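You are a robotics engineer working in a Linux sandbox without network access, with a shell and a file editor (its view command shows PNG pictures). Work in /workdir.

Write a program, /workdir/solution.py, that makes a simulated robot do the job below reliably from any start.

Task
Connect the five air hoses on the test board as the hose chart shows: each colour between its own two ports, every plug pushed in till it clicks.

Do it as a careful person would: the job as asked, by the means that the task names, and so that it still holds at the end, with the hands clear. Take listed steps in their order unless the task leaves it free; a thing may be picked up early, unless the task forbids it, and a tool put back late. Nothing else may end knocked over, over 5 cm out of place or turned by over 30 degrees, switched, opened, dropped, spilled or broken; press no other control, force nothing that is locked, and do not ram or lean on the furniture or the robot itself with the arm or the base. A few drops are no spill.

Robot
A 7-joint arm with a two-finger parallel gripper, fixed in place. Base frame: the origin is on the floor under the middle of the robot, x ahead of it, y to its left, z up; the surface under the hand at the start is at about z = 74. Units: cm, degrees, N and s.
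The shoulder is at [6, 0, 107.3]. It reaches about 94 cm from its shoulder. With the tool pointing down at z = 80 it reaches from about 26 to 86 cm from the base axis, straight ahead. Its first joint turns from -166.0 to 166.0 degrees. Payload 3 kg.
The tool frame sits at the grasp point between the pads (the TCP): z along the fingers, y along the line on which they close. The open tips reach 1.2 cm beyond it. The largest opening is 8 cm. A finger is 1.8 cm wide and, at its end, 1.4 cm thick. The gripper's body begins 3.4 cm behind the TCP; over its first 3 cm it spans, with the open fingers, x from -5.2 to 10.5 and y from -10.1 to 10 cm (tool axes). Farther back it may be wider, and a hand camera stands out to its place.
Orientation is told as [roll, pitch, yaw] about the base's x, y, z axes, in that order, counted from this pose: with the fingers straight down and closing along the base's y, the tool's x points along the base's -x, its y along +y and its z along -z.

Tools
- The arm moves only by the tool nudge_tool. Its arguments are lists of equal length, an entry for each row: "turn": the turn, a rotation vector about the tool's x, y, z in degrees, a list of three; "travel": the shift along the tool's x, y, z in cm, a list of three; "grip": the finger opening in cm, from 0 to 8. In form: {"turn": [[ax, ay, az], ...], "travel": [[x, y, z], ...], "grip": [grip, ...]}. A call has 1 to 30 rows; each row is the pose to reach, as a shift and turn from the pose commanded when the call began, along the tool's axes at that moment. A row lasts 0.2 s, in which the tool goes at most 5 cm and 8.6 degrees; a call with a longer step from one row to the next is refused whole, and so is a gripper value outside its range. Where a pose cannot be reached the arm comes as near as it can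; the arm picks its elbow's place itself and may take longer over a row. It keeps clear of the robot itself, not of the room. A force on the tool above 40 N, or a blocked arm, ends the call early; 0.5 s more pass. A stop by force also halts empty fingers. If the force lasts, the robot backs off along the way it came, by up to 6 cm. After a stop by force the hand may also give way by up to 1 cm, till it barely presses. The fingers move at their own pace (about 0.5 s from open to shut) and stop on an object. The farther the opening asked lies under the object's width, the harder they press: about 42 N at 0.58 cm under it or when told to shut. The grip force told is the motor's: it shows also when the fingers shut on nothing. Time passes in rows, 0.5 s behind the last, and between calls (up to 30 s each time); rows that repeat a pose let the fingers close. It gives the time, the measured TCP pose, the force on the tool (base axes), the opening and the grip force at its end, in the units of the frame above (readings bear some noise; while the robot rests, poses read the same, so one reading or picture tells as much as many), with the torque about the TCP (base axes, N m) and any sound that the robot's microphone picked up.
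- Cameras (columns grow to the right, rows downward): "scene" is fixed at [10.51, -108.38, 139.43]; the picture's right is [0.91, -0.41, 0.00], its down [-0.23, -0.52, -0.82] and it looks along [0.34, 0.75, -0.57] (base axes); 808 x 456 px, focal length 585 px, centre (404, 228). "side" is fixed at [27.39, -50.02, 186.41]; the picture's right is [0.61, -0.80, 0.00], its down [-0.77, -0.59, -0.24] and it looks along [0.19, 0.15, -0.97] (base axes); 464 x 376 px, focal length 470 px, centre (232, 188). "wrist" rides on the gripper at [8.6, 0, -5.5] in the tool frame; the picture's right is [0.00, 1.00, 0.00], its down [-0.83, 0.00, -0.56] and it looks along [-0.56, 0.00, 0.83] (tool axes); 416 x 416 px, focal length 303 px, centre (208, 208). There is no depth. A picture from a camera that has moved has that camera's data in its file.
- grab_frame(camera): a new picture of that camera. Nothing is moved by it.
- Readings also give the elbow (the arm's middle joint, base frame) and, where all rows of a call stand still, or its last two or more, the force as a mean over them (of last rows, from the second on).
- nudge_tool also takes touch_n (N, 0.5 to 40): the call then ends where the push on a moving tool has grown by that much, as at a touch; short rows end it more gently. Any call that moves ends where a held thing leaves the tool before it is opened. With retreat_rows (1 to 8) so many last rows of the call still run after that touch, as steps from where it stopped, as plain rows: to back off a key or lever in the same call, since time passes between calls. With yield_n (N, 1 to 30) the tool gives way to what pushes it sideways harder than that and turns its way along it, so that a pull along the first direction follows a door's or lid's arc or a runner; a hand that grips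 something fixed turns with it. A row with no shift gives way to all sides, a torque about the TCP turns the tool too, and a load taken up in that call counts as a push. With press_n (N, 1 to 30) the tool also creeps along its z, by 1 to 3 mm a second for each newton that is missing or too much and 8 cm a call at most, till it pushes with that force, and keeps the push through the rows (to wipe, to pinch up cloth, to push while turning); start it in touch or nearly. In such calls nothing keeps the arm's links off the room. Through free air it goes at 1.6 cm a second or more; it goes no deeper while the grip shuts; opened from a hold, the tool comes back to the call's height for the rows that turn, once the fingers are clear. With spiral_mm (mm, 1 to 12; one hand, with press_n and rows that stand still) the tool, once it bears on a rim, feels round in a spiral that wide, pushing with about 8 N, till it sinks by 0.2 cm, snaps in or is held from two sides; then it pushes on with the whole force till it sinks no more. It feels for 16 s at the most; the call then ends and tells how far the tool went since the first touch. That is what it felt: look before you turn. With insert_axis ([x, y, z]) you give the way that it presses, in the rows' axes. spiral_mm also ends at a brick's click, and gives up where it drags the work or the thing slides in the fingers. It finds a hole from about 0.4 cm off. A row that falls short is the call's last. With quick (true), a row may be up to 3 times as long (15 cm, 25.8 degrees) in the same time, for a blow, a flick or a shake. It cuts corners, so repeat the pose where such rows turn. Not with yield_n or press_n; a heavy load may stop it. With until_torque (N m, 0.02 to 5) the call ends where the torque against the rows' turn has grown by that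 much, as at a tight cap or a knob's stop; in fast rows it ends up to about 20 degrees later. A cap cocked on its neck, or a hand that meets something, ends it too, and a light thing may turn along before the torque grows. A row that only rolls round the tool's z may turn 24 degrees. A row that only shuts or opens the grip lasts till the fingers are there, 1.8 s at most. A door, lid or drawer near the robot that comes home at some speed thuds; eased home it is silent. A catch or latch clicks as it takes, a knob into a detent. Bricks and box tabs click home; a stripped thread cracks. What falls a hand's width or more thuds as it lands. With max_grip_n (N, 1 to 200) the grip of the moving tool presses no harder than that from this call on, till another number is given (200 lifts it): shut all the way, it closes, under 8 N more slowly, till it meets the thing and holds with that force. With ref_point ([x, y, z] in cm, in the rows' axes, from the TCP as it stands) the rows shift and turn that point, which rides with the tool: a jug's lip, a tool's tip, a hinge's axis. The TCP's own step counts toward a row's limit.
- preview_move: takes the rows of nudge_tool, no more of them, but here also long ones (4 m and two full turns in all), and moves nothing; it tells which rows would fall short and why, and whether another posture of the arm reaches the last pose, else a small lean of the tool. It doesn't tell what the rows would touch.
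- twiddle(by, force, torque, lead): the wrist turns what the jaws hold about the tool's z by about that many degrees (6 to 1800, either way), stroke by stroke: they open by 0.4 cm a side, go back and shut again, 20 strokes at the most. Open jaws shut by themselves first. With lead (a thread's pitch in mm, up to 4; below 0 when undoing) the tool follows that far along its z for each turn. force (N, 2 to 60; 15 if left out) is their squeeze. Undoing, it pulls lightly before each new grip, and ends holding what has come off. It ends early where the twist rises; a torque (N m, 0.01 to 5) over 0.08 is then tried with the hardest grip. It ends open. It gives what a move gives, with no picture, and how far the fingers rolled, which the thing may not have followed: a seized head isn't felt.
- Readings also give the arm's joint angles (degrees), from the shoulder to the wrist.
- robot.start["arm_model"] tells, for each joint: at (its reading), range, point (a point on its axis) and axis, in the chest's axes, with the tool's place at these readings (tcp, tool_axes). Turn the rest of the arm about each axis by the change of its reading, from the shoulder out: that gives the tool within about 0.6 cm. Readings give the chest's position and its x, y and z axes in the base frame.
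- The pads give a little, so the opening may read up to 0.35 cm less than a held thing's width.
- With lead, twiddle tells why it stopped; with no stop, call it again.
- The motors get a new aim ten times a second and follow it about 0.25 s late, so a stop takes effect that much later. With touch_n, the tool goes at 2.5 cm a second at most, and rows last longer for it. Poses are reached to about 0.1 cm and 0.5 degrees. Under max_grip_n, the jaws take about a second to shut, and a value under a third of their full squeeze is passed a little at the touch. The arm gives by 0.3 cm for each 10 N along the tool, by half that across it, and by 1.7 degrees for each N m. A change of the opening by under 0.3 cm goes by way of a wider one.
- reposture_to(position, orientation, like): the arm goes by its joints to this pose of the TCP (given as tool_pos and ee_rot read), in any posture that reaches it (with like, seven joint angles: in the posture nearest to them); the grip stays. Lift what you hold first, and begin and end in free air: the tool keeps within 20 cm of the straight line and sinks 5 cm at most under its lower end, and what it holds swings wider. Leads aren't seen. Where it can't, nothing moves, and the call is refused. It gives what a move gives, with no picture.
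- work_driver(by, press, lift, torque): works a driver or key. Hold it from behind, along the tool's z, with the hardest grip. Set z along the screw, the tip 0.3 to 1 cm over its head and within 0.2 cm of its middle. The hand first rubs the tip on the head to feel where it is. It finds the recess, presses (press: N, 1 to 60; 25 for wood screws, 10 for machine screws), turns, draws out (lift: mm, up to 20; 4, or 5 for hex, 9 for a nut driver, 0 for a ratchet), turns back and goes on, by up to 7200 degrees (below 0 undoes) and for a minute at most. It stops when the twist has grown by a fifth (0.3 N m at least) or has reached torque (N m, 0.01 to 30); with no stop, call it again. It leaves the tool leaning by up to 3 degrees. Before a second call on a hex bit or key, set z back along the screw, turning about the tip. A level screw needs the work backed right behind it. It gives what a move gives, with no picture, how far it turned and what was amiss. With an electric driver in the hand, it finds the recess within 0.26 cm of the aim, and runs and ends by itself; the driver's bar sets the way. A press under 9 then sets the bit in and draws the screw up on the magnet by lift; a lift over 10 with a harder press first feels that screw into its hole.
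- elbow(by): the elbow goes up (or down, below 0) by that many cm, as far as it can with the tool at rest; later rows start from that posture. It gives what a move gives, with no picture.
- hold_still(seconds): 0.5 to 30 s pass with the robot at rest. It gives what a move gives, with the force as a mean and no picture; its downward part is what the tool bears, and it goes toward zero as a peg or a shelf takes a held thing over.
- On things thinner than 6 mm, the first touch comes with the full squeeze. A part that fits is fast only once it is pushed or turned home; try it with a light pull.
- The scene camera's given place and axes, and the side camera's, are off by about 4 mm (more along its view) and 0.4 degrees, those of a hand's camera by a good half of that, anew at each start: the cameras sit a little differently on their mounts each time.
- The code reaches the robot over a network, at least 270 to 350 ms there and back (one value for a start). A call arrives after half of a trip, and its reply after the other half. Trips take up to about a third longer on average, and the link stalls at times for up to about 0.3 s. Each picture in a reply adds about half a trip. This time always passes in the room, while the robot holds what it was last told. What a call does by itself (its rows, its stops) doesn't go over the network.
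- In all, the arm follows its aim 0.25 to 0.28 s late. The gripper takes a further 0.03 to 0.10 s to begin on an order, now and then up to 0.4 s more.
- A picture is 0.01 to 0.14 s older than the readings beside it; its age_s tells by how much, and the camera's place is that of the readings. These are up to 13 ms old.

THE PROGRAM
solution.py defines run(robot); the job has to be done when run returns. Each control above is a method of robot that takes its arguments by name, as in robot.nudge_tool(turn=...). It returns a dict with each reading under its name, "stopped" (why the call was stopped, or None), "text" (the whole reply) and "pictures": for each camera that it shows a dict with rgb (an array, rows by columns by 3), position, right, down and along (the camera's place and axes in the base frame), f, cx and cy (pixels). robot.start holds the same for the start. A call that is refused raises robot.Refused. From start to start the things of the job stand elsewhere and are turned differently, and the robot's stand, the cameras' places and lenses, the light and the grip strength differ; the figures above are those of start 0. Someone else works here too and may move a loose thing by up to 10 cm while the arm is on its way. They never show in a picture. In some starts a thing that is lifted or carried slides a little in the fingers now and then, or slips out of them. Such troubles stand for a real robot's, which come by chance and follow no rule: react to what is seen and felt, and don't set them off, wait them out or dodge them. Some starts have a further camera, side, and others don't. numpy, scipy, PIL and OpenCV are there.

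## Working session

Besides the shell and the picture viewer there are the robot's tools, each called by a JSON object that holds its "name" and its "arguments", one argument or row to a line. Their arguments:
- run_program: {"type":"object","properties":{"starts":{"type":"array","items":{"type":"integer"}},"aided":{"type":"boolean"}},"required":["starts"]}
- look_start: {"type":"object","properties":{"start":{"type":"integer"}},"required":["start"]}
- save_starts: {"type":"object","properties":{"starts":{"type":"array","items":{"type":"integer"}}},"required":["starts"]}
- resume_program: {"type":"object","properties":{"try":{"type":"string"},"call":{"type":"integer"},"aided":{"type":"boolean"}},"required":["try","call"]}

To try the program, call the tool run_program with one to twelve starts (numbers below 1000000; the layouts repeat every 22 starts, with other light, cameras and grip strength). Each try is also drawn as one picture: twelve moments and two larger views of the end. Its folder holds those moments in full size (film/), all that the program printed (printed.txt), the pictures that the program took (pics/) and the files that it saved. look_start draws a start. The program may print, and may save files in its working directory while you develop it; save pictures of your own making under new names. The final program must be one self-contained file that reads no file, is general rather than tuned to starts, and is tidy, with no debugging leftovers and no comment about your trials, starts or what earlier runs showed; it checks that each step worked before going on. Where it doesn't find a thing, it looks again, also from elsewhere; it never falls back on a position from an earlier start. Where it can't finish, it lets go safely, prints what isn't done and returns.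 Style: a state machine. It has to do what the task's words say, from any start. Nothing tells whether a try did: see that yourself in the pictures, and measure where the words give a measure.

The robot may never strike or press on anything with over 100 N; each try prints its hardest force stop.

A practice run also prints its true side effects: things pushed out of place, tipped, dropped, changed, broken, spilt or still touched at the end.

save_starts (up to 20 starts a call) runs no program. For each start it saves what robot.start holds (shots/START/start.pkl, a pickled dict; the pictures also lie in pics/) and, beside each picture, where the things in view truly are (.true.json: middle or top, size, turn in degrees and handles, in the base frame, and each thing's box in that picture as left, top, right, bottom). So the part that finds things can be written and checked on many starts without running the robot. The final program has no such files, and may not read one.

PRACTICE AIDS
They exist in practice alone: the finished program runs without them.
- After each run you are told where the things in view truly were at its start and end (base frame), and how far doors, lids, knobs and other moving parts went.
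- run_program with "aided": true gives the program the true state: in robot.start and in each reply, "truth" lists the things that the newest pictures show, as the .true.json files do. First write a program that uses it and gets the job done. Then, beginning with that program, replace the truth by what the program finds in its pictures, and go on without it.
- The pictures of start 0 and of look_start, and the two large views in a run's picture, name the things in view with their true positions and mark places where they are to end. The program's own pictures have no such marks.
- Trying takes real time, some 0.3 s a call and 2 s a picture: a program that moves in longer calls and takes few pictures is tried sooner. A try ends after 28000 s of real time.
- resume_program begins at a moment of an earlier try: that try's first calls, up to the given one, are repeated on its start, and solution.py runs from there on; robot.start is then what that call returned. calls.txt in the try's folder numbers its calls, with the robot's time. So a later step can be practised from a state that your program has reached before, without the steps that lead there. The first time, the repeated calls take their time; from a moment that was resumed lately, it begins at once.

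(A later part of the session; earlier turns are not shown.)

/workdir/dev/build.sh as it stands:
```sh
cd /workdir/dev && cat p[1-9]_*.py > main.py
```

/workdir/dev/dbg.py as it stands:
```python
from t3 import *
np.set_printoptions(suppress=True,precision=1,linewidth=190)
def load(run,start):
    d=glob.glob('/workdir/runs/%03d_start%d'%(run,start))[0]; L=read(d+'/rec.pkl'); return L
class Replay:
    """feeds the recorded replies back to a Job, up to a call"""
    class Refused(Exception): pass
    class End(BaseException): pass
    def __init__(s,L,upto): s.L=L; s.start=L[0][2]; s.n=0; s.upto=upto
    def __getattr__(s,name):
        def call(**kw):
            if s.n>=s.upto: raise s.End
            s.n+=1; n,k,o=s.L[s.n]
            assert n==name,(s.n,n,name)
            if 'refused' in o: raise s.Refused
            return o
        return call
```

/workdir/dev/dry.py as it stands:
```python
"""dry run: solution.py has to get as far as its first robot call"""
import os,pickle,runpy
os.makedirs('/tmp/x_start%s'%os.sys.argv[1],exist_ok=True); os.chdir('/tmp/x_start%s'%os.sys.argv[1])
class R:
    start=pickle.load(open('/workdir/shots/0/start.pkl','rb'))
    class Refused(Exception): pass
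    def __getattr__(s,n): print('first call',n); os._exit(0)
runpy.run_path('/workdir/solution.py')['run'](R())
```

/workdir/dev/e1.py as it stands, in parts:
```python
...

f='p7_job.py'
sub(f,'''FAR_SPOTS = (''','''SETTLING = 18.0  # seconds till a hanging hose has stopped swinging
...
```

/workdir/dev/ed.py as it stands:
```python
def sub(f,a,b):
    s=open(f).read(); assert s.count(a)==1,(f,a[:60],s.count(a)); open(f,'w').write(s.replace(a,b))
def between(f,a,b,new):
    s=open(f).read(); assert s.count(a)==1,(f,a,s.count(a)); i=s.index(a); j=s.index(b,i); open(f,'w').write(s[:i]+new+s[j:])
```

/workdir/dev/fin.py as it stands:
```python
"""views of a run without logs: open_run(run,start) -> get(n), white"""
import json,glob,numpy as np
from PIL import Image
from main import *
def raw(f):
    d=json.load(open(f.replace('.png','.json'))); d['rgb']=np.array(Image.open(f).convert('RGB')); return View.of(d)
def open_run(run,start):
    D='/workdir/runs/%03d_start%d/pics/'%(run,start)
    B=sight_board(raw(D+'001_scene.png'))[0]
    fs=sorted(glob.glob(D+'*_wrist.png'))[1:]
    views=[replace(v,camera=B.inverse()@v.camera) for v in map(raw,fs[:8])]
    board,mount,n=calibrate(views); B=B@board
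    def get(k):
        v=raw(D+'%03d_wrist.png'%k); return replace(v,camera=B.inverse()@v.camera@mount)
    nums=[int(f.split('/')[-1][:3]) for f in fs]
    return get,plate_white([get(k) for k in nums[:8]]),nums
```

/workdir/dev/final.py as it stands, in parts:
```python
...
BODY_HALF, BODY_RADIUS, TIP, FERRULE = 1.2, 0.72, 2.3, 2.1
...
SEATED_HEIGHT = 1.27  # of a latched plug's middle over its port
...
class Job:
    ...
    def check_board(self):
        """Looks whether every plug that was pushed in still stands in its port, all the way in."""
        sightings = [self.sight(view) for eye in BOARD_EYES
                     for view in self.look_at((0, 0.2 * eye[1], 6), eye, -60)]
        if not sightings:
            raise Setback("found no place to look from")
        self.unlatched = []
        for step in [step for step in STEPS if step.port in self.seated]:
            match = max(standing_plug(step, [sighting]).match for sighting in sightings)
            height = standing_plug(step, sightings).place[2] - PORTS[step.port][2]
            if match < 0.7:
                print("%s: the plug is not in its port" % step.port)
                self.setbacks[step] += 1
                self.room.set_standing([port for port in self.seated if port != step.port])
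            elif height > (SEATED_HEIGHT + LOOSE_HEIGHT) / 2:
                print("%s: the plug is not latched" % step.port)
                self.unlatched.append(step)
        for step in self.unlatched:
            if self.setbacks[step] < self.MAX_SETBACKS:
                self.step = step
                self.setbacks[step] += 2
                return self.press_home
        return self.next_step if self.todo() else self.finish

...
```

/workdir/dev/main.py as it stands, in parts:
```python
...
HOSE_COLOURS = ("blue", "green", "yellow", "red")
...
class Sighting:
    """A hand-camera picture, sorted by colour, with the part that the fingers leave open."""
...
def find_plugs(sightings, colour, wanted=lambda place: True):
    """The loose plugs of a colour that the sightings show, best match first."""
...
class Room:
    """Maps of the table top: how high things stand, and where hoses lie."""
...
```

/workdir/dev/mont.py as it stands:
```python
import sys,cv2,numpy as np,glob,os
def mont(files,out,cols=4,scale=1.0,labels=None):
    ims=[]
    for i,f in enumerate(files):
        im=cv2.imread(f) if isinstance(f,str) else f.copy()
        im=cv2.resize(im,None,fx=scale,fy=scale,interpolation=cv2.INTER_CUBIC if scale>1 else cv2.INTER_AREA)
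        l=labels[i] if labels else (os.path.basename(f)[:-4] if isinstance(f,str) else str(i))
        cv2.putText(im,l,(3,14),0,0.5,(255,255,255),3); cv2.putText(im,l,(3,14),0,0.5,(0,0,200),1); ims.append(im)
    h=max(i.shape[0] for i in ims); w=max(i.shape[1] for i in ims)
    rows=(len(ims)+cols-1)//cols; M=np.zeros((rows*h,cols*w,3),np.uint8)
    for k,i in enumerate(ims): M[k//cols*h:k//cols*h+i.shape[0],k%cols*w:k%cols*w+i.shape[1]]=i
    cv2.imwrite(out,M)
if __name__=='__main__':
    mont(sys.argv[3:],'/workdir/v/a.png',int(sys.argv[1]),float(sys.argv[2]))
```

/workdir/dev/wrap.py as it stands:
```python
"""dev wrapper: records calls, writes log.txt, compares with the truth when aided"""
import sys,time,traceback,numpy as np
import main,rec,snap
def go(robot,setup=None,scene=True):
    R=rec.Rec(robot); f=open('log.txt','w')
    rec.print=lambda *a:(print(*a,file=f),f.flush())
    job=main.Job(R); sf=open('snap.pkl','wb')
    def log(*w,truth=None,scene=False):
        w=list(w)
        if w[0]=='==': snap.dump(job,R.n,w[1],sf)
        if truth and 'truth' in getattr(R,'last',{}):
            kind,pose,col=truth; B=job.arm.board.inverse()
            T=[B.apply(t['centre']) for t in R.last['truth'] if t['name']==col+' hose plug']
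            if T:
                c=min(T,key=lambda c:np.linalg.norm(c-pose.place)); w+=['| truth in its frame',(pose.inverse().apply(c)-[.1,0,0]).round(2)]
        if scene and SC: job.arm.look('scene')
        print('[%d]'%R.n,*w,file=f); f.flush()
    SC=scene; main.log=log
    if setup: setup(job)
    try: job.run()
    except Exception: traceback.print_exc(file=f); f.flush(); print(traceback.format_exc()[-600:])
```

```bash
cd /workdir/dev; export OMP_NUM_THREADS=1; cat > t54.py <<'E'
import fin,cv2,sys
from main import *
get,white,nums=fin.open_run(38,135)
print(white)
room=Room()
for ks in ((17,20,24,27,31),(35,38,42),(46,48),(72,75,78),(82,84),(110,113,116),(120,122),(145,148,151),(154,156),(179,182),(185,187),(205,208),(211,213),(230,234,237),(240,242),(264,267,270),(274,276),(293,296,299),(302,304),(325,328),(332,334),(351,354),(357,359),(376,380),(383,385)):
    S=[Sighting(get(k),white,8.0 if get(k).camera.place[2]>35 else 5.0) for k in ks]
    out=[p for c in HOSE_COLOURS for p in find_plugs(S,c,lambda pl:pl[2]<4 and (abs(pl[0])>8 or abs(pl[1])>21) and pl[0]<32)]
    print(ks,round(S[0].view.camera.place[2]),['%s(%d,%d)%.2f/%.1f'%(p.colour[0],*p.place[:2],p.match,p.swell) for p in out])
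E
python t54.py; grep -h "  loose" ../runs/03[56]_start*/log.txt | grep -o "[bgyr] \[[^]]*\] [-0-9]* [-0-9]* [0-9.]*" | awk '{print substr($0,1,1), substr($NF,1,3)}' | sort | uniq -c | tr '\n' ';'
```

```text
[220. 192. 166.]
(17, 20, 24, 27, 31) 47 ['b(13,-35)0.95/-0.2', 'b(18,40)0.92/-0.3', 'b(19,5)0.91/-0.2', 'b(12,-1)0.90/-0.3', 'g(25,39)0.97/-0.1', 'g(26,4)0.95/0.1', 'y(23,-6)0.94/-0.3', 'y(20,28)0.94/-0.4', 'r(26,-39)0.95/-0.2', 'r(17,-5)0.93/-0.2']
(35, 38, 42) 47 ['b(12,-1)0.91/-0.2', 'b(13,-35)0.91/-0.1', 'b(19,5)0.91/-0.2', 'b(19,40)0.87/-0.4', 'g(26,4)0.96/-0.0', 'g(25,39)0.94/-0.2', 'y(23,-6)0.96/-0.1', 'y(20,28)0.94/-0.4', 'r(17,-5)0.95/-0.2']
(46, 48) 15 ['b(19,5)0.92/-0.9', 'g(26,4)0.95/-0.2']
(72, 75, 78) 47 ['b(12,-1)0.92/-0.3', 'b(18,5)0.92/-0.3', 'b(19,39)0.89/-0.3', 'g(26,4)0.96/-0.0', 'g(25,39)0.95/-0.1', 'y(21,7)0.94/-0.3', 'y(8,38)0.92/-0.5', 'r(17,-5)0.94/-0.1']
(82, 84) 20 ['y(8,39)0.97/-0.1']
(110, 113, 116) 47 ['b(19,5)0.93/-0.0', 'b(12,-1)0.93/-0.2', 'b(19,40)0.88/-0.4', 'g(26,4)0.96/0.1', 'g(25,39)0.95/-0.2', 'r(17,-5)0.94/-0.1']
(120, 122) 20 ['b(19,40)0.93/-0.2', 'g(25,39)0.97/0.0']
(145, 148, 151) 47 ['b(19,5)0.93/-0.0', 'b(12,-1)0.93/-0.2', 'b(18,40)0.89/-0.4', 'r(17,-5)0.93/-0.2']
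(154, 156) 20 ['b(19,5)0.96/-0.1', 'b(13,0)0.93/-0.4', 'r(17,-5)0.92/-0.5']
(179, 182) 47 ['b(16,25)0.93/0.1', 'b(12,0)0.91/-0.3']
(185, 187) 20 ['b(15,25)0.95/0.1']
(205, 208) 47 ['b(13,-35)0.95/-0.1', 'g(-6,-36)0.97/-0.1', 'y(7,-43)0.95/-0.3']
(211, 213) 20 ['g(-6,-36)0.97/-0.1', 'y(7,-43)0.95/-0.4']
(230, 234, 237) 47 ['b(12,-1)0.94/-0.2', 'b(13,-35)0.89/-0.1', 'r(17,-5)0.96/-0.2']
(240, 242) 26 ['b(13,-1)0.95/-0.2', 'r(17,-5)0.97/0.0']
(264, 267, 270) 47 ['b(13,-35)0.92/-0.2', 'b(12,-1)0.91/-0.3', 'y(7,-43)0.93/-0.2', 'r(10,-34)0.93/-0.3']
(274, 276) 15 ['b(13,-35)0.98/0.1', 'r(10,-34)0.97/-0.5']
(293, 296, 299) 47 ['b(16,5)0.93/-0.1', 'b(11,39)0.87/-0.4']
(302, 304) 20 ['b(11,39)0.95/-0.1']
(325, 328) 47 ['b(14,38)0.94/-0.2']
(332, 334) 20 ['b(14,38)0.96/0.0']
(351, 354) 47 ['y(6,-43)0.94/-0.3', 'r(10,-34)0.94/-0.3']
(357, 359) 18 ['y(7,-43)0.94/-0.3', 'r(10,-34)0.97/-0.4']
(376, 380) 47 ['y(5,-43)0.96/-0.3']
(383, 385) 20 ['y(5,-43)0.97/-0.2']
      7 b 0.6;      2 b 0.7;     32 b 0.8;    553 b 0.9;      7 g 0.6;      9 g 0.7;      8 g 0.8;    187 g 0.9;     14 r 0.6;      1 r 0.7;      3 r 0.8;    343 r 0.9;     30 y 0.6;      3 y 0.7;      5 y 0.8;    317 y 0.9;
```

```bash
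cd /workdir; ls shots | tr '\n' ' '; ls shots/0 shots/0/pics; cat dev/t35.py | head -30
```

```text
0 1 10 11 12 13 14 15 16 17 18 19 2 20 21 22 23 24 25 26 27 28 29 3 30 31 32 33 34 35 36 37 38 39 4 5 6 7 8 9 shots/0:
pics
start.pkl

shots/0/pics:
000_scene.json
000_scene.png
000_scene.true.json
000_side.json
000_side.png
000_side.true.json
000_wrist.json
000_wrist.png
000_wrist.true.json
import dbg,snap,sys
from main import *
np.set_printoptions(suppress=True,precision=1,linewidth=190)
run,s,lo,hi=map(int,sys.argv[1:5]); L=dbg.load(run,s); J=snap.load(run,s,hi); a=J.arm
for c in range(lo,hi+1):
    n,kw,o=L[c]
    if 'tool_pos' not in o: print(c,n,'refused'); continue
    if n=='grab_frame': print(c,'pic',kw['camera']); continue
    a.reply=o; p=a.pose
    print(c,n[:5],len(kw.get('turn',[])),p.place,'z',p.axes[:,2],'w %.2f'%a.width,'F',a.force,a.joints.round(),(o['stopped'] or '')[:50],[r for r in o['text'].splitlines() if r.startswith('heard')] or '')
```

```bash
cd /workdir/dev; export OMP_NUM_THREADS=1; cat > /tmp/e.py <<'E'
from ed import *
sub('p7_job.py',"            if match < 0.7:\n","            if match < 0.45 or abs(height - SEATED_HEIGHT) > BODY_HALF:\n")
E
PYTHONPATH=. python /tmp/e.py; sh build.sh; ls ../runs | grep "03[1-4]"; for r in ../runs/03[2-4]_*; do echo == $r; cat $r/solution.py | head -70; tail -30 $r/log.txt | cut -c1-170; done 2>/dev/null | head -230
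```

```text
031_start18
031_start40
031_start62
032_start18
032_start40
032_start62
033_start18
033_start40
033_start62
034_start18
034_start40
034_start62
== ../runs/032_start18
import sys,os; sys.path.insert(0,'/workdir/dev')
import wrap as W,main
from main import *
def run(robot):
    B={18:45,40:10,62:-25}[int(os.getcwd().split('start')[-1])]
    def carry(self):
        a=self.arm; g=self.held; corner=np.array([10,23,0.])
        off=g.plug.place-corner; R=np.linalg.norm(off[:2])
        keys=[g.key]+[[*at_height(corner+(R-3)*heading(b),2.5),*g.key[3:]] for b in np.linspace(bearing(off),B,6)]
        print(a.follow(sweep(keys,g.grip),2,touch_n=7),a.pose.place.round(1),a.force.round(1))
        for limit in (6,10,12,12):
            ok=a.follow([a.aim.shifted(6*heading(B))],0.3,touch_n=limit); print(limit,ok,a.pose.place.round(1),a.force.round(1),a.width,a.reply['stopped'] and a.reply['stopped'][:60]); a.look('scene')
            if ok or a.width<.5: break
        a.set_opening(3.2); self.held=None; a.follow(self.planner.way_out(),2.5); self.look_at((10,23,0),(14,24,37))
        return None
    main.Job.carry=carry
    W.go(robot)
[0] == find_board 0.0 None
[23]   swing [103.  26.  14.  79. -37.  90. -53.] [[ 52.  22.  80. 104. -46.  99. -42.]] 29.2
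[26]   calibration 8 43 [ 0.5   2.51 -0.01] [-0.07  0.2  -0.06]
[26]   loose ['b [26.2 -1.3  0.6] -91 0 0.96', 'b [33.6 32.1  0.6] 68 0 0.95', 'b [14.5 -7.5  0.6] 91 0 0.94', 'b [ 15.2 -42.    0.6] -90 0 0.93', 'g [27.2 40.1  0.6] 84 
[26] == next_step 33.7 None
[26] == find_plug 33.7 PUSHER IN
[26]   swing [ 52.  20.  79. 104. -44.  98. -43.] [[ 50.  51. 104. 108. -64. 120. -27.]] 33.7
[35]   loose ['b [26.2 -1.3  0.6] -91 0 0.94', 'b [33.7 32.1  0.6] 67 0 0.94', 'b [14.5 -7.5  0.9] 90 12 0.91', 'g [23.5  5.8  0.6] -96 0 0.96', 'g [27.2 40.1  0.6] 84 0 
[35]   plan ['yellow plug at [13.   2.4  0.6]', 'yellow plug at [ 8.8 35.9  0.6]'] ('yellow plug at [ 8.8 35.9  0.6]', np.float64(-9.0), np.float64(1.6666666666666667)) [
[35] == inspect 47.5 PUSHER IN
[35]   swing [ 17.  49.  97. 101. -65. 118. -31.] [[ 23.  49.  78. 117.   1.  52.  87.]] 47.5
[40]   close [ 8.84 35.94  0.65] 98.0 0.0 0.97 0.0 True | truth in its frame [0.05 0.02 0.06]
[40]   grasp 1.6666666666666667 0.0 0 42.0 [-0.45  0.    0.96] [ 0. -1.  0.] 3.2
[40] == take 58.9 PUSHER IN
[42]   down 0.1 [-0.5 -0.6  0.4]
[43]   width 1.38 30.9
[44]   held 0.12 0.12 1.38 | truth in its frame [ 0.09 -0.07  0.  ]
[44] == carry 65.2 PUSHER IN
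  [46 nudge_tool t=73.8] ["stopped in row 10: the force on the tool changed by as much as was asked; the commanded pose now lies on the row's line, as far along as the to
  [48 nudge_tool t=76.1] ["stopped in row 5: the force on the tool changed by as much as was asked; the commanded pose now lies on the row's line, as far along as the too
  [50 nudge_tool t=78.3] ["stopped in row 5: the force on the tool changed by as much as was asked; the commanded pose now lies on the row's line, as far along as the too
  [52 nudge_tool t=80.5] ["stopped in row 4: the force on the tool changed by as much as was asked; the commanded pose now lies on the row's line, as far along as the too
== ../runs/032_start40
import sys,os; sys.path.insert(0,'/workdir/dev')
import wrap as W,main
from main import *
def run(robot):
    B={18:45,40:10,62:-25}[int(os.getcwd().split('start')[-1])]
    def carry(self):
        a=self.arm; g=self.held; corner=np.array([10,23,0.])
        off=g.plug.place-corner; R=np.linalg.norm(off[:2])
        keys=[g.key]+[[*at_height(corner+(R-3)*heading(b),2.5),*g.key[3:]] for b in np.linspace(bearing(off),B,6)]
        print(a.follow(sweep(keys,g.grip),2,touch_n=7),a.pose.place.round(1),a.force.round(1))
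        for limit in (6,10,12,12):
            ok=a.follow([a.aim.shifted(6*heading(B))],0.3,touch_n=limit); print(limit,ok,a.pose.place.round(1),a.force.round(1),a.width,a.reply['stopped'] and a.reply['stopped'][:60]); a.look('scene')
            if ok or a.width<.5: break
        a.set_opening(3.2); self.held=None; a.follow(self.planner.way_out(),2.5); self.look_at((10,23,0),(14,24,37))
        return None
    main.Job.carry=carry
    W.go(robot)
[0] == find_board 0.0 None
[23]   swing [ 96.  27.  23.  78. -40.  92. -52.] [[ 51.  22.  81. 104. -46.  99. -42.]] 30.1
[26]   calibration 8 45 [ 0.48  2.47 -0.04] [ 0.1  -0.07 -0.49]
[26]   loose ['b [26.2 -1.3  0.6] -90 0 0.96', 'b [33.6 32.1  0.6] 68 0 0.95', 'b [14.5 -7.5  0.6] 91 0 0.94', 'b [ 15.2 -42.    0.6] -90 0 0.93', 'g [27.2 40.1  0.6] 84 
[26] == next_step 34.2 None
[26] == find_plug 34.2 PUSHER IN
[26]   swing [ 52.  20.  79. 104. -44.  98. -43.] [[ 50.  51. 104. 109. -64. 119. -27.]] 34.2
[35]   loose ['b [26.2 -1.3  0.6] -91 0 0.94', 'b [33.7 32.1  0.6] 67 0 0.94', 'b [14.5 -7.5  0.9] 90 11 0.92', 'g [27.2 40.1  0.6] 84 0 0.96', 'g [23.5  5.8  0.6] -96 0 
[35]   plan ['yellow plug at [13.   2.4  0.6]', 'yellow plug at [ 8.8 36.   0.6]'] ('yellow plug at [ 8.8 36.   0.6]', np.float64(-5.7), np.float64(5.0)) []
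[35] == inspect 48.7 PUSHER IN
[35]   swing [ 17.  48.  97. 101. -64. 118. -31.] [[ 23.  47.  78. 117.  -3.  52.  90.]] 48.7
[40]   close [ 8.83 35.99  0.65] 97.8 0.0 0.97 0.0 True | truth in its frame [ 0.04 -0.02  0.09]
[40]   grasp 8.333333333333334 0.0 0 55.0 [-0.45  0.    0.96] [ 0. -1.  0.] 3.2
[40] == take 59.9 PUSHER IN
[42]   down 0.21 [-0.5 -0.6 -0.5]
[43]   width 1.37 27.0
[44]   held 0.12 0.01 1.37 | truth in its frame [ 0.1  -0.   -0.07]
[44] == carry 66.8 PUSHER IN
  [46 nudge_tool t=77.2] ["stopped in row 6: the force on the tool changed by as much as was asked; the commanded pose now lies on the row's line, as far along as the too
  [48 nudge_tool t=79.5] ["stopped in row 5: the force on the tool changed by as much as was asked; the commanded pose now lies on the row's line, as far along as the too
  [50 nudge_tool t=81.6] ["stopped in row 4: the force on the tool changed by as much as was asked; the commanded pose now lies on the row's line, as far along as the too
  [52 nudge_tool t=83.9] ["stopped in row 5: the force on the tool changed by as much as was asked; the commanded pose now lies on the row's line, as far along as the too
== ../runs/032_start62
import sys,os; sys.path.insert(0,'/workdir/dev')
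import wrap as W,main
from main import *
def run(robot):
    B={18:45,40:10,62:-25}[int(os.getcwd().split('start')[-1])]
    def carry(self):
        a=self.arm; g=self.held; corner=np.array([10,23,0.])
        off=g.plug.place-corner; R=np.linalg.norm(off[:2])
        keys=[g.key]+[[*at_height(corner+(R-3)*heading(b),2.5),*g.key[3:]] for b in np.linspace(bearing(off),B,6)]
        print(a.follow(sweep(keys,g.grip),2,touch_n=7),a.pose.place.round(1),a.force.round(1))
        for limit in (6,10,12,12):
            ok=a.follow([a.aim.shifted(6*heading(B))],0.3,touch_n=limit); print(limit,ok,a.pose.place.round(1),a.force.round(1),a.width,a.reply['stopped'] and a.reply['stopped'][:60]); a.look('scene')
            if ok or a.width<.5: break
        a.set_opening(3.2); self.held=None; a.follow(self.planner.way_out(),2.5); self.look_at((10,23,0),(14,24,37))
        return None
    main.Job.carry=carry
    W.go(robot)
[0] == find_board 0.0 None
[2]   swing [ 98. -20.  14. 142.   6.  57. 108.] [[ 84.  13. -18. 109.  -1.  90. -17.]] 2.2
[23]   swing [111.  24.   5.  80. -34.  86. -54.] [[ 60.  25.  76. 100. -48. 101. -42.]] 31.0
[26]   calibration 8 43 [-0.47 -0.54 -0.02] [-0.01  0.1   0.32]
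[26]   loose ['b [26.2 -1.2  0.6] -92 0 0.95', 'b [33.7 32.1  0.6] 68 0 0.93', 'b [ 15.1 -42.    0.6] -89 0 0.90', 'b [14.5 -7.5  0.6] 90 0 0.89', 'g [27.2 40.1  0.6] 84 
[26] == next_step 35.7 None
[26] == find_plug 35.7 PUSHER IN
[26]   swing [ 61.  24.  75. 100. -48. 100. -42.] [[ 50.  51. 104. 108. -64. 120. -27.]] 35.7
[35]   loose ['b [26.2 -1.3  0.6] -91 0 0.93', 'b [33.7 32.1  0.6] 68 0 0.93', 'b [14.5 -7.5  0.9] 89 12 0.90', 'g [23.5  5.8  0.6] -96 0 0.96', 'g [27.2 40.1  0.6] 84 0 
[35]   plan ['yellow plug at [13.   2.4  0.6]', 'yellow plug at [ 8.8 35.9  0.6]'] ('yellow plug at [ 8.8 35.9  0.6]', np.float64(-9.0), np.float64(1.6666666666666667)) [
[35] == inspect 50.3 PUSHER IN
[35]   swing [ 17.  49.  97. 101. -65. 118. -31.] [[ 23.  49.  78. 117.   1.  52.  87.]] 50.3
[40]   close [ 8.88 36.01  0.65] 97.4 0.0 0.97 0.0 True | truth in its frame [0.03 0.06 0.07]
[40]   grasp 1.6666666666666667 0.0 0 42.0 [-0.45  0.    0.96] [ 0. -1.  0.] 3.2
[40] == take 61.7 PUSHER IN
[42]   down 0.16 [-0.4 -0.7  0.2]
[43]   width 1.35 42.9
[44]   held -0.02 0.0 1.35 | truth in its frame [-0.05 -0.03 -0.03]
[44] == carry 68.3 PUSHER IN
  [45 nudge_tool t=77.7] ["stopped in row 12: the force on the tool changed by as much as was asked; the commanded pose now lies on the row's line, as far along as the to
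  [46 nudge_tool t=79.7] ["stopped in row 6: the force on the tool changed by as much as was asked; the commanded pose now lies on the row's line, as far along as the too
  [48 nudge_tool t=81.9] ["stopped in row 4: the force on the tool changed by as much as was asked; the commanded pose now lies on the row's line, as far along as the too
  [50 nudge_tool t=84.2] ["stopped in row 4: the force on the tool changed by as much as was asked; the commanded pose now lies on the row's line, as far along as the too
  [52 nudge_tool t=86.6] ["stopped in row 5: the force on the tool changed by as much as was asked; the commanded pose now lies on the row's line, as far along as the too
== ../runs/033_start18
import sys,os; sys.path.insert(0,'/workdir/dev')
import wrap as W,main
from main import *
def run(robot):
    B={18:60,40:20,62:-15}[int(os.getcwd().split('start')[-1])]
    main.Job.plan_to_fetch=lambda s,p:None
    old=main.Job.plan_to_shift
    def shift(s,plugs,rests):
        s.misses+=[p.place+[0,1,0] for p in plugs]*3+[p.place for p in plugs]*3
        r=old(s,[max(plugs,key=lambda p:p.place[1])],rests); s.misses.clear(); return r
    main.Job.plan_to_shift=shift
    def carry(self):
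        a=self.arm; g=self.held; corner=np.array([10,23,0.])
        off=g.plug.place-corner; R=np.linalg.norm(off[:2])
        keys=[g.key]+[[*at_height(corner+(R-2.5)*heading(b),0.9),*g.key[3:]] for b in np.linspace(bearing(off),B,6)]
        print(g.plug,a.follow(sweep(keys,g.grip),2,touch_n=7),a.pose.place.round(1),a.force.round(1))
        a.follow([a.aim.shifted(6*heading(B))],0.3,touch_n=6)
        for limit in (15,22,30,30,30):
            a.rows([a.aim]*25,press_n=limit,insert_axis=(heading(B)@a.aim.axes).tolist()); print(limit,a.pose.place.round(2),a.force.round(1),a.width,a.reply['stopped'] and a.reply['stopped'][:60]); a.look('scene')
            if np.linalg.norm(a.pose.place-corner)>R+4 or a.width<.1: break
        a.follow([a.aim.shifted(-1.5*heading(B))],0.5); a.set_opening(3.2); self.held=None; a.follow(self.planner.way_out(),2.5); self.look_at((10,23,0),(14,24,37))
        return None
    main.Job.carry=carry
    W.go(robot)
[0] == find_board 0.0 None
[23]   swing [103.  26.  14.  79. -37.  90. -54.] [[ 52.  22.  80. 104. -46.  99. -42.]] 29.1
[26]   calibration 8 45 [ 0.5   2.51 -0.02] [-0.07  0.2  -0.05]
[26]   loose ['b [26.2 -1.3  0.6] -90 0 0.96', 'b [33.7 32.1  0.6] 68 0 0.95', 'b [14.5 -7.5  0.6] 91 0 0.94', 'b [ 15.2 -42.    0.6] -90 0 0.93', 'g [27.2 40.1  0.6] 84 
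[26] == next_step 33.3 None
[26] == find_plug 33.3 PUSHER IN
[26]   swing [ 52.  20.  78. 104. -44.  98. -43.] [[ 50.  51. 104. 108. -64. 120. -27.]] 33.3
[35]   loose ['b [26.2 -1.3  0.6] -91 0 0.94', 'b [33.7 32.1  0.6] 68 0 0.94', 'b [14.5 -7.5  0.9] 90 11 0.92', 'g [23.5  5.8  0.6] -96 0 0.97', 'g [27.2 40.1  0.6] 84 0 
[35]   plan ['yellow plug at [13.   2.4  0.6]', 'yellow plug at [ 8.8 35.9  0.6]'] ('yellow hose at [ 9.3 32.   0.2]', np.float64(-3.5), np.float64(7.333333333333333)) ['
[35] == inspect 47.9 PUSHER IN
[35]   swing [ 17.  49.  97. 101. -65. 118. -31.] [[ 55.   7.  34. 111. -26.  84.  31.]
 [105.   9.  -7. 117.   1.  53.  95.]] 47.9
[41]   close [ 9.29 31.96  0.25] 95.3 0.0 0.94 4.0 True | truth in its frame [4.05 0.09 0.47]
[41]   grasp 7.333333333333333 0.0 0 90.0 [0.  0.  1.1] [ 0. -1.  0.] 3.2
[41] == take 62.7 PUSHER IN
[43]   down 0.07 [ 0.7 -0.6  1.8]
[45]   width 0.39 31.1
[45] == carry 70.5 PUSHER IN
  [47 nudge_tool t=76.6] ["stopped in row 10: the force on the tool changed by as much as was asked; the commanded pose now lies on the row's line, as far along as the to
== ../runs/033_start40
import sys,os; sys.path.insert(0,'/workdir/dev')
import wrap as W,main
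from main import *
def run(robot):
    B={18:60,40:20,62:-15}[int(os.getcwd().split('start')[-1])]
    main.Job.plan_to_fetch=lambda s,p:None
    old=main.Job.plan_to_shift
    def shift(s,plugs,rests):
        s.misses+=[p.place+[0,1,0] for p in plugs]*3+[p.place for p in plugs]*3
        r=old(s,[max(plugs,key=lambda p:p.place[1])],rests); s.misses.clear(); return r
    main.Job.plan_to_shift=shift
    def carry(self):
        a=self.arm; g=self.held; corner=np.array([10,23,0.])
        off=g.plug.place-corner; R=np.linalg.norm(off[:2])
        keys=[g.key]+[[*at_height(corner+(R-2.5)*heading(b),0.9),*g.key[3:]] for b in np.linspace(bearing(off),B,6)]
        print(g.plug,a.follow(sweep(keys,g.grip),2,touch_n=7),a.pose.place.round(1),a.force.round(1))
        a.follow([a.aim.shifted(6*heading(B))],0.3,touch_n=6)
        for limit in (15,22,30,30,30):
            a.rows([a.aim]*25,press_n=limit,insert_axis=(heading(B)@a.aim.axes).tolist()); print(limit,a.pose.place.round(2),a.force.round(1),a.width,a.reply['stopped'] and a.reply['stopped'][:60]); a.look('scene')
            if np.linalg.norm(a.pose.place-corner)>R+4 or a.width<.1: break
        a.follow([a.aim.shifted(-1.5*heading(B))],0.5); a.set_opening(3.2); self.held=None; a.follow(self.planner.way_out(),2.5); self.look_at((10,23,0),(14,24,37))
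        return None
    main.Job.carry=carry
    W.go(robot)
[0] == find_board 0.0 None
[23]   swing [ 97.  27.  22.  78. -40.  91. -52.] [[ 51.  22.  81. 104. -46.  99. -42.]] 29.8
[26]   calibration 8 47 [ 0.48  2.48 -0.01] [ 0.12 -0.07 -0.53]
[26]   loose ['b [26.2 -1.3  0.6] -91 0 0.96', 'b [33.7 32.1  0.6] 67 0 0.95', 'b [14.5 -7.5  0.6] 91 0 0.94', 'b [ 15.2 -42.    0.6] -90 0 0.93', 'g [27.2 40.1  0.6] 84 
[26] == next_step 33.9 None
[26] == find_plug 33.9 PUSHER IN
[26]   swing [ 52.  20.  79. 104. -44.  98. -43.] [[ 50.  51. 104. 108. -64. 119. -27.]] 33.9
[35]   loose ['b [33.7 32.1  0.6] 68 0 0.95', 'b [26.2 -1.3  0.6] -91 0 0.94', 'b [14.5 -7.5  0.9] 90 11 0.91', 'g [27.2 40.1  0.6] 84 0 0.96', 'g [23.5  5.8  0.6] -96 0 
[35]   plan ['yellow plug at [13.1  2.4  0.6]', 'yellow plug at [ 8.8 36.   0.6]'] ('yellow hose at [ 9.3 32.   0.2]', np.float64(-3.4), np.float64(7.333333333333333)) ['
[35] == inspect 48.5 PUSHER IN
[35]   swing [ 16.  49.  98. 102. -65. 118. -31.] [[ 55.   7.  34. 112. -26.  84.  31.]
 [106.   9.  -7. 118.   2.  53.  95.]] 48.5
[41]   close [ 9.31 31.99  0.25] 94.2 0.0 0.94 4.0 True | truth in its frame [4.05 0.17 0.46]
[41]   grasp 7.333333333333333 0.0 0 90.0 [0.  0.  1.1] [ 0. -1.  0.] 3.2
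[41] == take 63.0 PUSHER IN
[43]   down 0.13 [-0.4 -0.6 -0.4]
[44]   width 0.41 26.5
[44] == carry 69.5 PUSHER IN
  [46 nudge_tool t=77.1] ["stopped in row 7: the force on the tool changed by as much as was asked; the commanded pose now lies on the row's line, as far along as the too
== ../runs/033_start62
import sys,os; sys.path.insert(0,'/workdir/dev')
import wrap as W,main
from main import *
def run(robot):
    B={18:60,40:20,62:-15}[int(os.getcwd().split('start')[-1])]
    main.Job.plan_to_fetch=lambda s,p:None
    old=main.Job.plan_to_shift
    def shift(s,plugs,rests):
        s.misses+=[p.place+[0,1,0] for p in plugs]*3+[p.place for p in plugs]*3
        r=old(s,[max(plugs,key=lambda p:p.place[1])],rests); s.misses.clear(); return r
    main.Job.plan_to_shift=shift
    def carry(self):
        a=self.arm; g=self.held; corner=np.array([10,23,0.])
        off=g.plug.place-corner; R=np.linalg.norm(off[:2])
        keys=[g.key]+[[*at_height(corner+(R-2.5)*heading(b),0.9),*g.key[3:]] for b in np.linspace(bearing(off),B,6)]
        print(g.plug,a.follow(sweep(keys,g.grip),2,touch_n=7),a.pose.place.round(1),a.force.round(1))
        a.follow([a.aim.shifted(6*heading(B))],0.3,touch_n=6)
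        for limit in (15,22,30,30,30):
            a.rows([a.aim]*25,press_n=limit,insert_axis=(heading(B)@a.aim.axes).tolist()); print(limit,a.pose.place.round(2),a.force.round(1),a.width,a.reply['stopped'] and a.reply['stopped'][:60]); a.look('scene')
```

```bash
cd /workdir/runs; for r in 03[34]_*; do echo == $r; cut -c1-120 $r/printed.txt; done; sed -n 4,30p 034_start18/solution.py | cut -c1-220; cd ../dev; cat pic.py; ls ../runs/033_start40/pics | grep png | tail -12 | tr '\n' ' '
```

```text
== 033_start18
yellow hose at [ 9.3 32.   0.2] True [13.3 28.7  1.9] [ 0.2  1.4 -0.3]
15 [14.26 30.47  1.78] [ -8.2 -11.4  -2.4] 0.44 None
22 [14.37 30.49  1.57] [-12.5 -17.6  -3.5] 0.44 None
30 [14.36 30.56  1.49] [-17.4 -24.3  -3.9] 0.44 None
30 [14.36 30.55  1.48] [-17.4 -24.7  -4.2] 0.44 None
30 [14.35 30.55  1.48] [-17.4 -24.7  -4.1] 0.44 None
== 033_start40
yellow hose at [ 9.3 32.   0.2] True [16.2 25.3  1.9] [-0.3  0.4  0.3]
15 [17.52 25.79  1.61] [-13.8  -2.3  -1.9] 0.41 None
22 [17.65 25.84  1.42] [-21.3  -4.   -2.4] 0.42 None
30 [17.74 25.91  1.28] [-29.2  -5.8  -2.5] 0.43 None
30 [17.75 25.91  1.28] [-29.7  -5.9  -2.5] 0.43 None
30 [17.77 25.91  1.27] [-29.6  -6.   -2.5] 0.43 None
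== 033_start62
yellow hose at [ 9.3 32.   0.2] True [16.  21.2  2.1] [-2.2  1.8 -1. ]
15 [16.79 21.33  1.63] [-12.3   7.9  -2.3] 0.36 None
22 [16.96 21.35  1.52] [-19.   11.2  -2.8] 0.37 None
30 [17.18 21.38  1.31] [-26.5  14.4  -3.3] 0.36 None
30 [17.18 21.38  1.32] [-27.3  14.6  -3.3] 0.36 None
30 [17.2  21.37  1.39] [-27.1  14.6  -3.4] 0.39 None
== 034_start18
yellow hose at [13.3 13.8  0.2]
-40 [14.7 14.   1.3] [-14.  27.  -2.] 0.38
0 [19.3 21.6  1.9] [-28.   1.  -4.] 0.39
40 [17.1 27.8  2.3] [-20. -19.  -6.] 0.4
== 034_start40
yellow hose at [ 9.3 32.   0.2]
95 [ 9.1 32.   1.9] [  2. -28.  -5.] 0.42
125 [ 5.3 30.7  2.4] [ 15. -24.  -7.] 0.42
0 [18.1 24.   1.6] [-27.  -0.  -4.] 0.43
== 034_start62
PUSHER IN: cannot get at the yellow hose at [13.1 15.3  0.2]
yellow hose at [13.6  9.4  0.2]
50 [21.5 25.1  1.7] [-29. -12.  -2.] 0.38
-75 [21.6 16.8  1.3] [-15.   4.  -1.] 0.35
20 [21.8 24.3  1.8] [-27.  -9.  -2.] 0.36
def run(robot):
    side,BS={18:(-1,(-40,0,40)),40:(1,(95,125,0)),62:(-1,(50,-75,20))}[int(os.getcwd().split('start')[-1])]
    main.Job.plan_to_fetch=lambda s,p:None
    old=main.Job.plan_to_shift
    def shift(s,plugs,rests):
        s.misses+=[p.place+[0,1,0] for p in plugs]*3+[p.place for p in plugs]*3
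        r=old(s,[max(plugs,key=lambda p:side*p.place[1])],rests); s.misses.clear(); return r
    main.Job.plan_to_shift=shift
    def carry(self):
        a=self.arm; g=self.held; corner=np.array([10,23,0.])
        off=g.plug.place-corner; R=np.linalg.norm(off[:2])
        last=bearing(off); key=g.key; print(g.plug)
        for B in BS:
            keys=[key]+[[*at_height(corner+(R-2.5)*heading(b),1.2),*g.key[3:]] for b in np.linspace(last,B,8)]; key=keys[-1]; last=B
            a.follow(sweep(keys,g.grip),2,touch_n=7)
            a.follow([a.aim.shifted(6*heading(B))],0.3,touch_n=6)
            a.rows([a.aim]*30,press_n=30,insert_axis=(heading(B)@a.aim.axes).tolist()); print(B,a.pose.place.round(1),a.force.round(),a.width); a.look('scene')
            if np.linalg.norm(a.pose.place-corner)>R+5 or a.width<.1: break
        a.follow([a.aim.shifted(-1.5*heading(B))],0.5); a.set_opening(3.2); self.held=None; a.follow(self.planner.way_out(),2.5); self.look_at((10,23,0),(14,24,37))
        return None
    main.Job.carry=carry
    W.go(robot)
"""pic.py run start call.. : montage of the pictures of these calls (scene ones cropped round the board)"""
import sys,dbg,snap
from main import *
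from mont import mont
def pics(run,start,calls,cols=4,scale=1.0,at=(3,0,5),half=110):
    L=dbg.load(run,start); B=snap.load(run,start,calls[0]).arm.board; ims=[]
    for c in calls:
        while not L[c][2].get('pictures'): c+=1
        (k,p),=list(L[c][2]['pictures'].items())[:1]; v=View.of(p); im=v.rgb[...,::-1]
        if k=='scene':
            q=np.clip(v.project(B.apply(at)).astype(int),half,[808-half,456-half]); im=cv2.resize(im[q[1]-half:q[1]+half,q[0]-half:q[0]+half],(416,416),interpolation=cv2.INTER_CUBIC)
        ims.append(im)
    mont(ims,'../v/a.png',cols,scale,[str(c) for c in calls])
if __name__=='__main__':
    a=list(map(int,sys.argv[1:])); pics(a[0],a[1],a[2:])
031_wrist.png 035_wrist.png 038_wrist.png 042_wrist.png 047_wrist.png 050_wrist.png 060_scene.png 063_scene.png 066_scene.png 069_scene.png 072_scene.png 080_wrist.png 
```

```bash
cd /workdir/dev; export OMP_NUM_THREADS=1; cp sol_wrap.py ../solution.py; cat ../solution.py; cp main.py old/main_039.py; python -u dry.py 2
```

```text
import sys; sys.path.insert(0,'/workdir/dev')
import wrap
def run(robot):
    wrap.go(robot)
first call grab_frame
```

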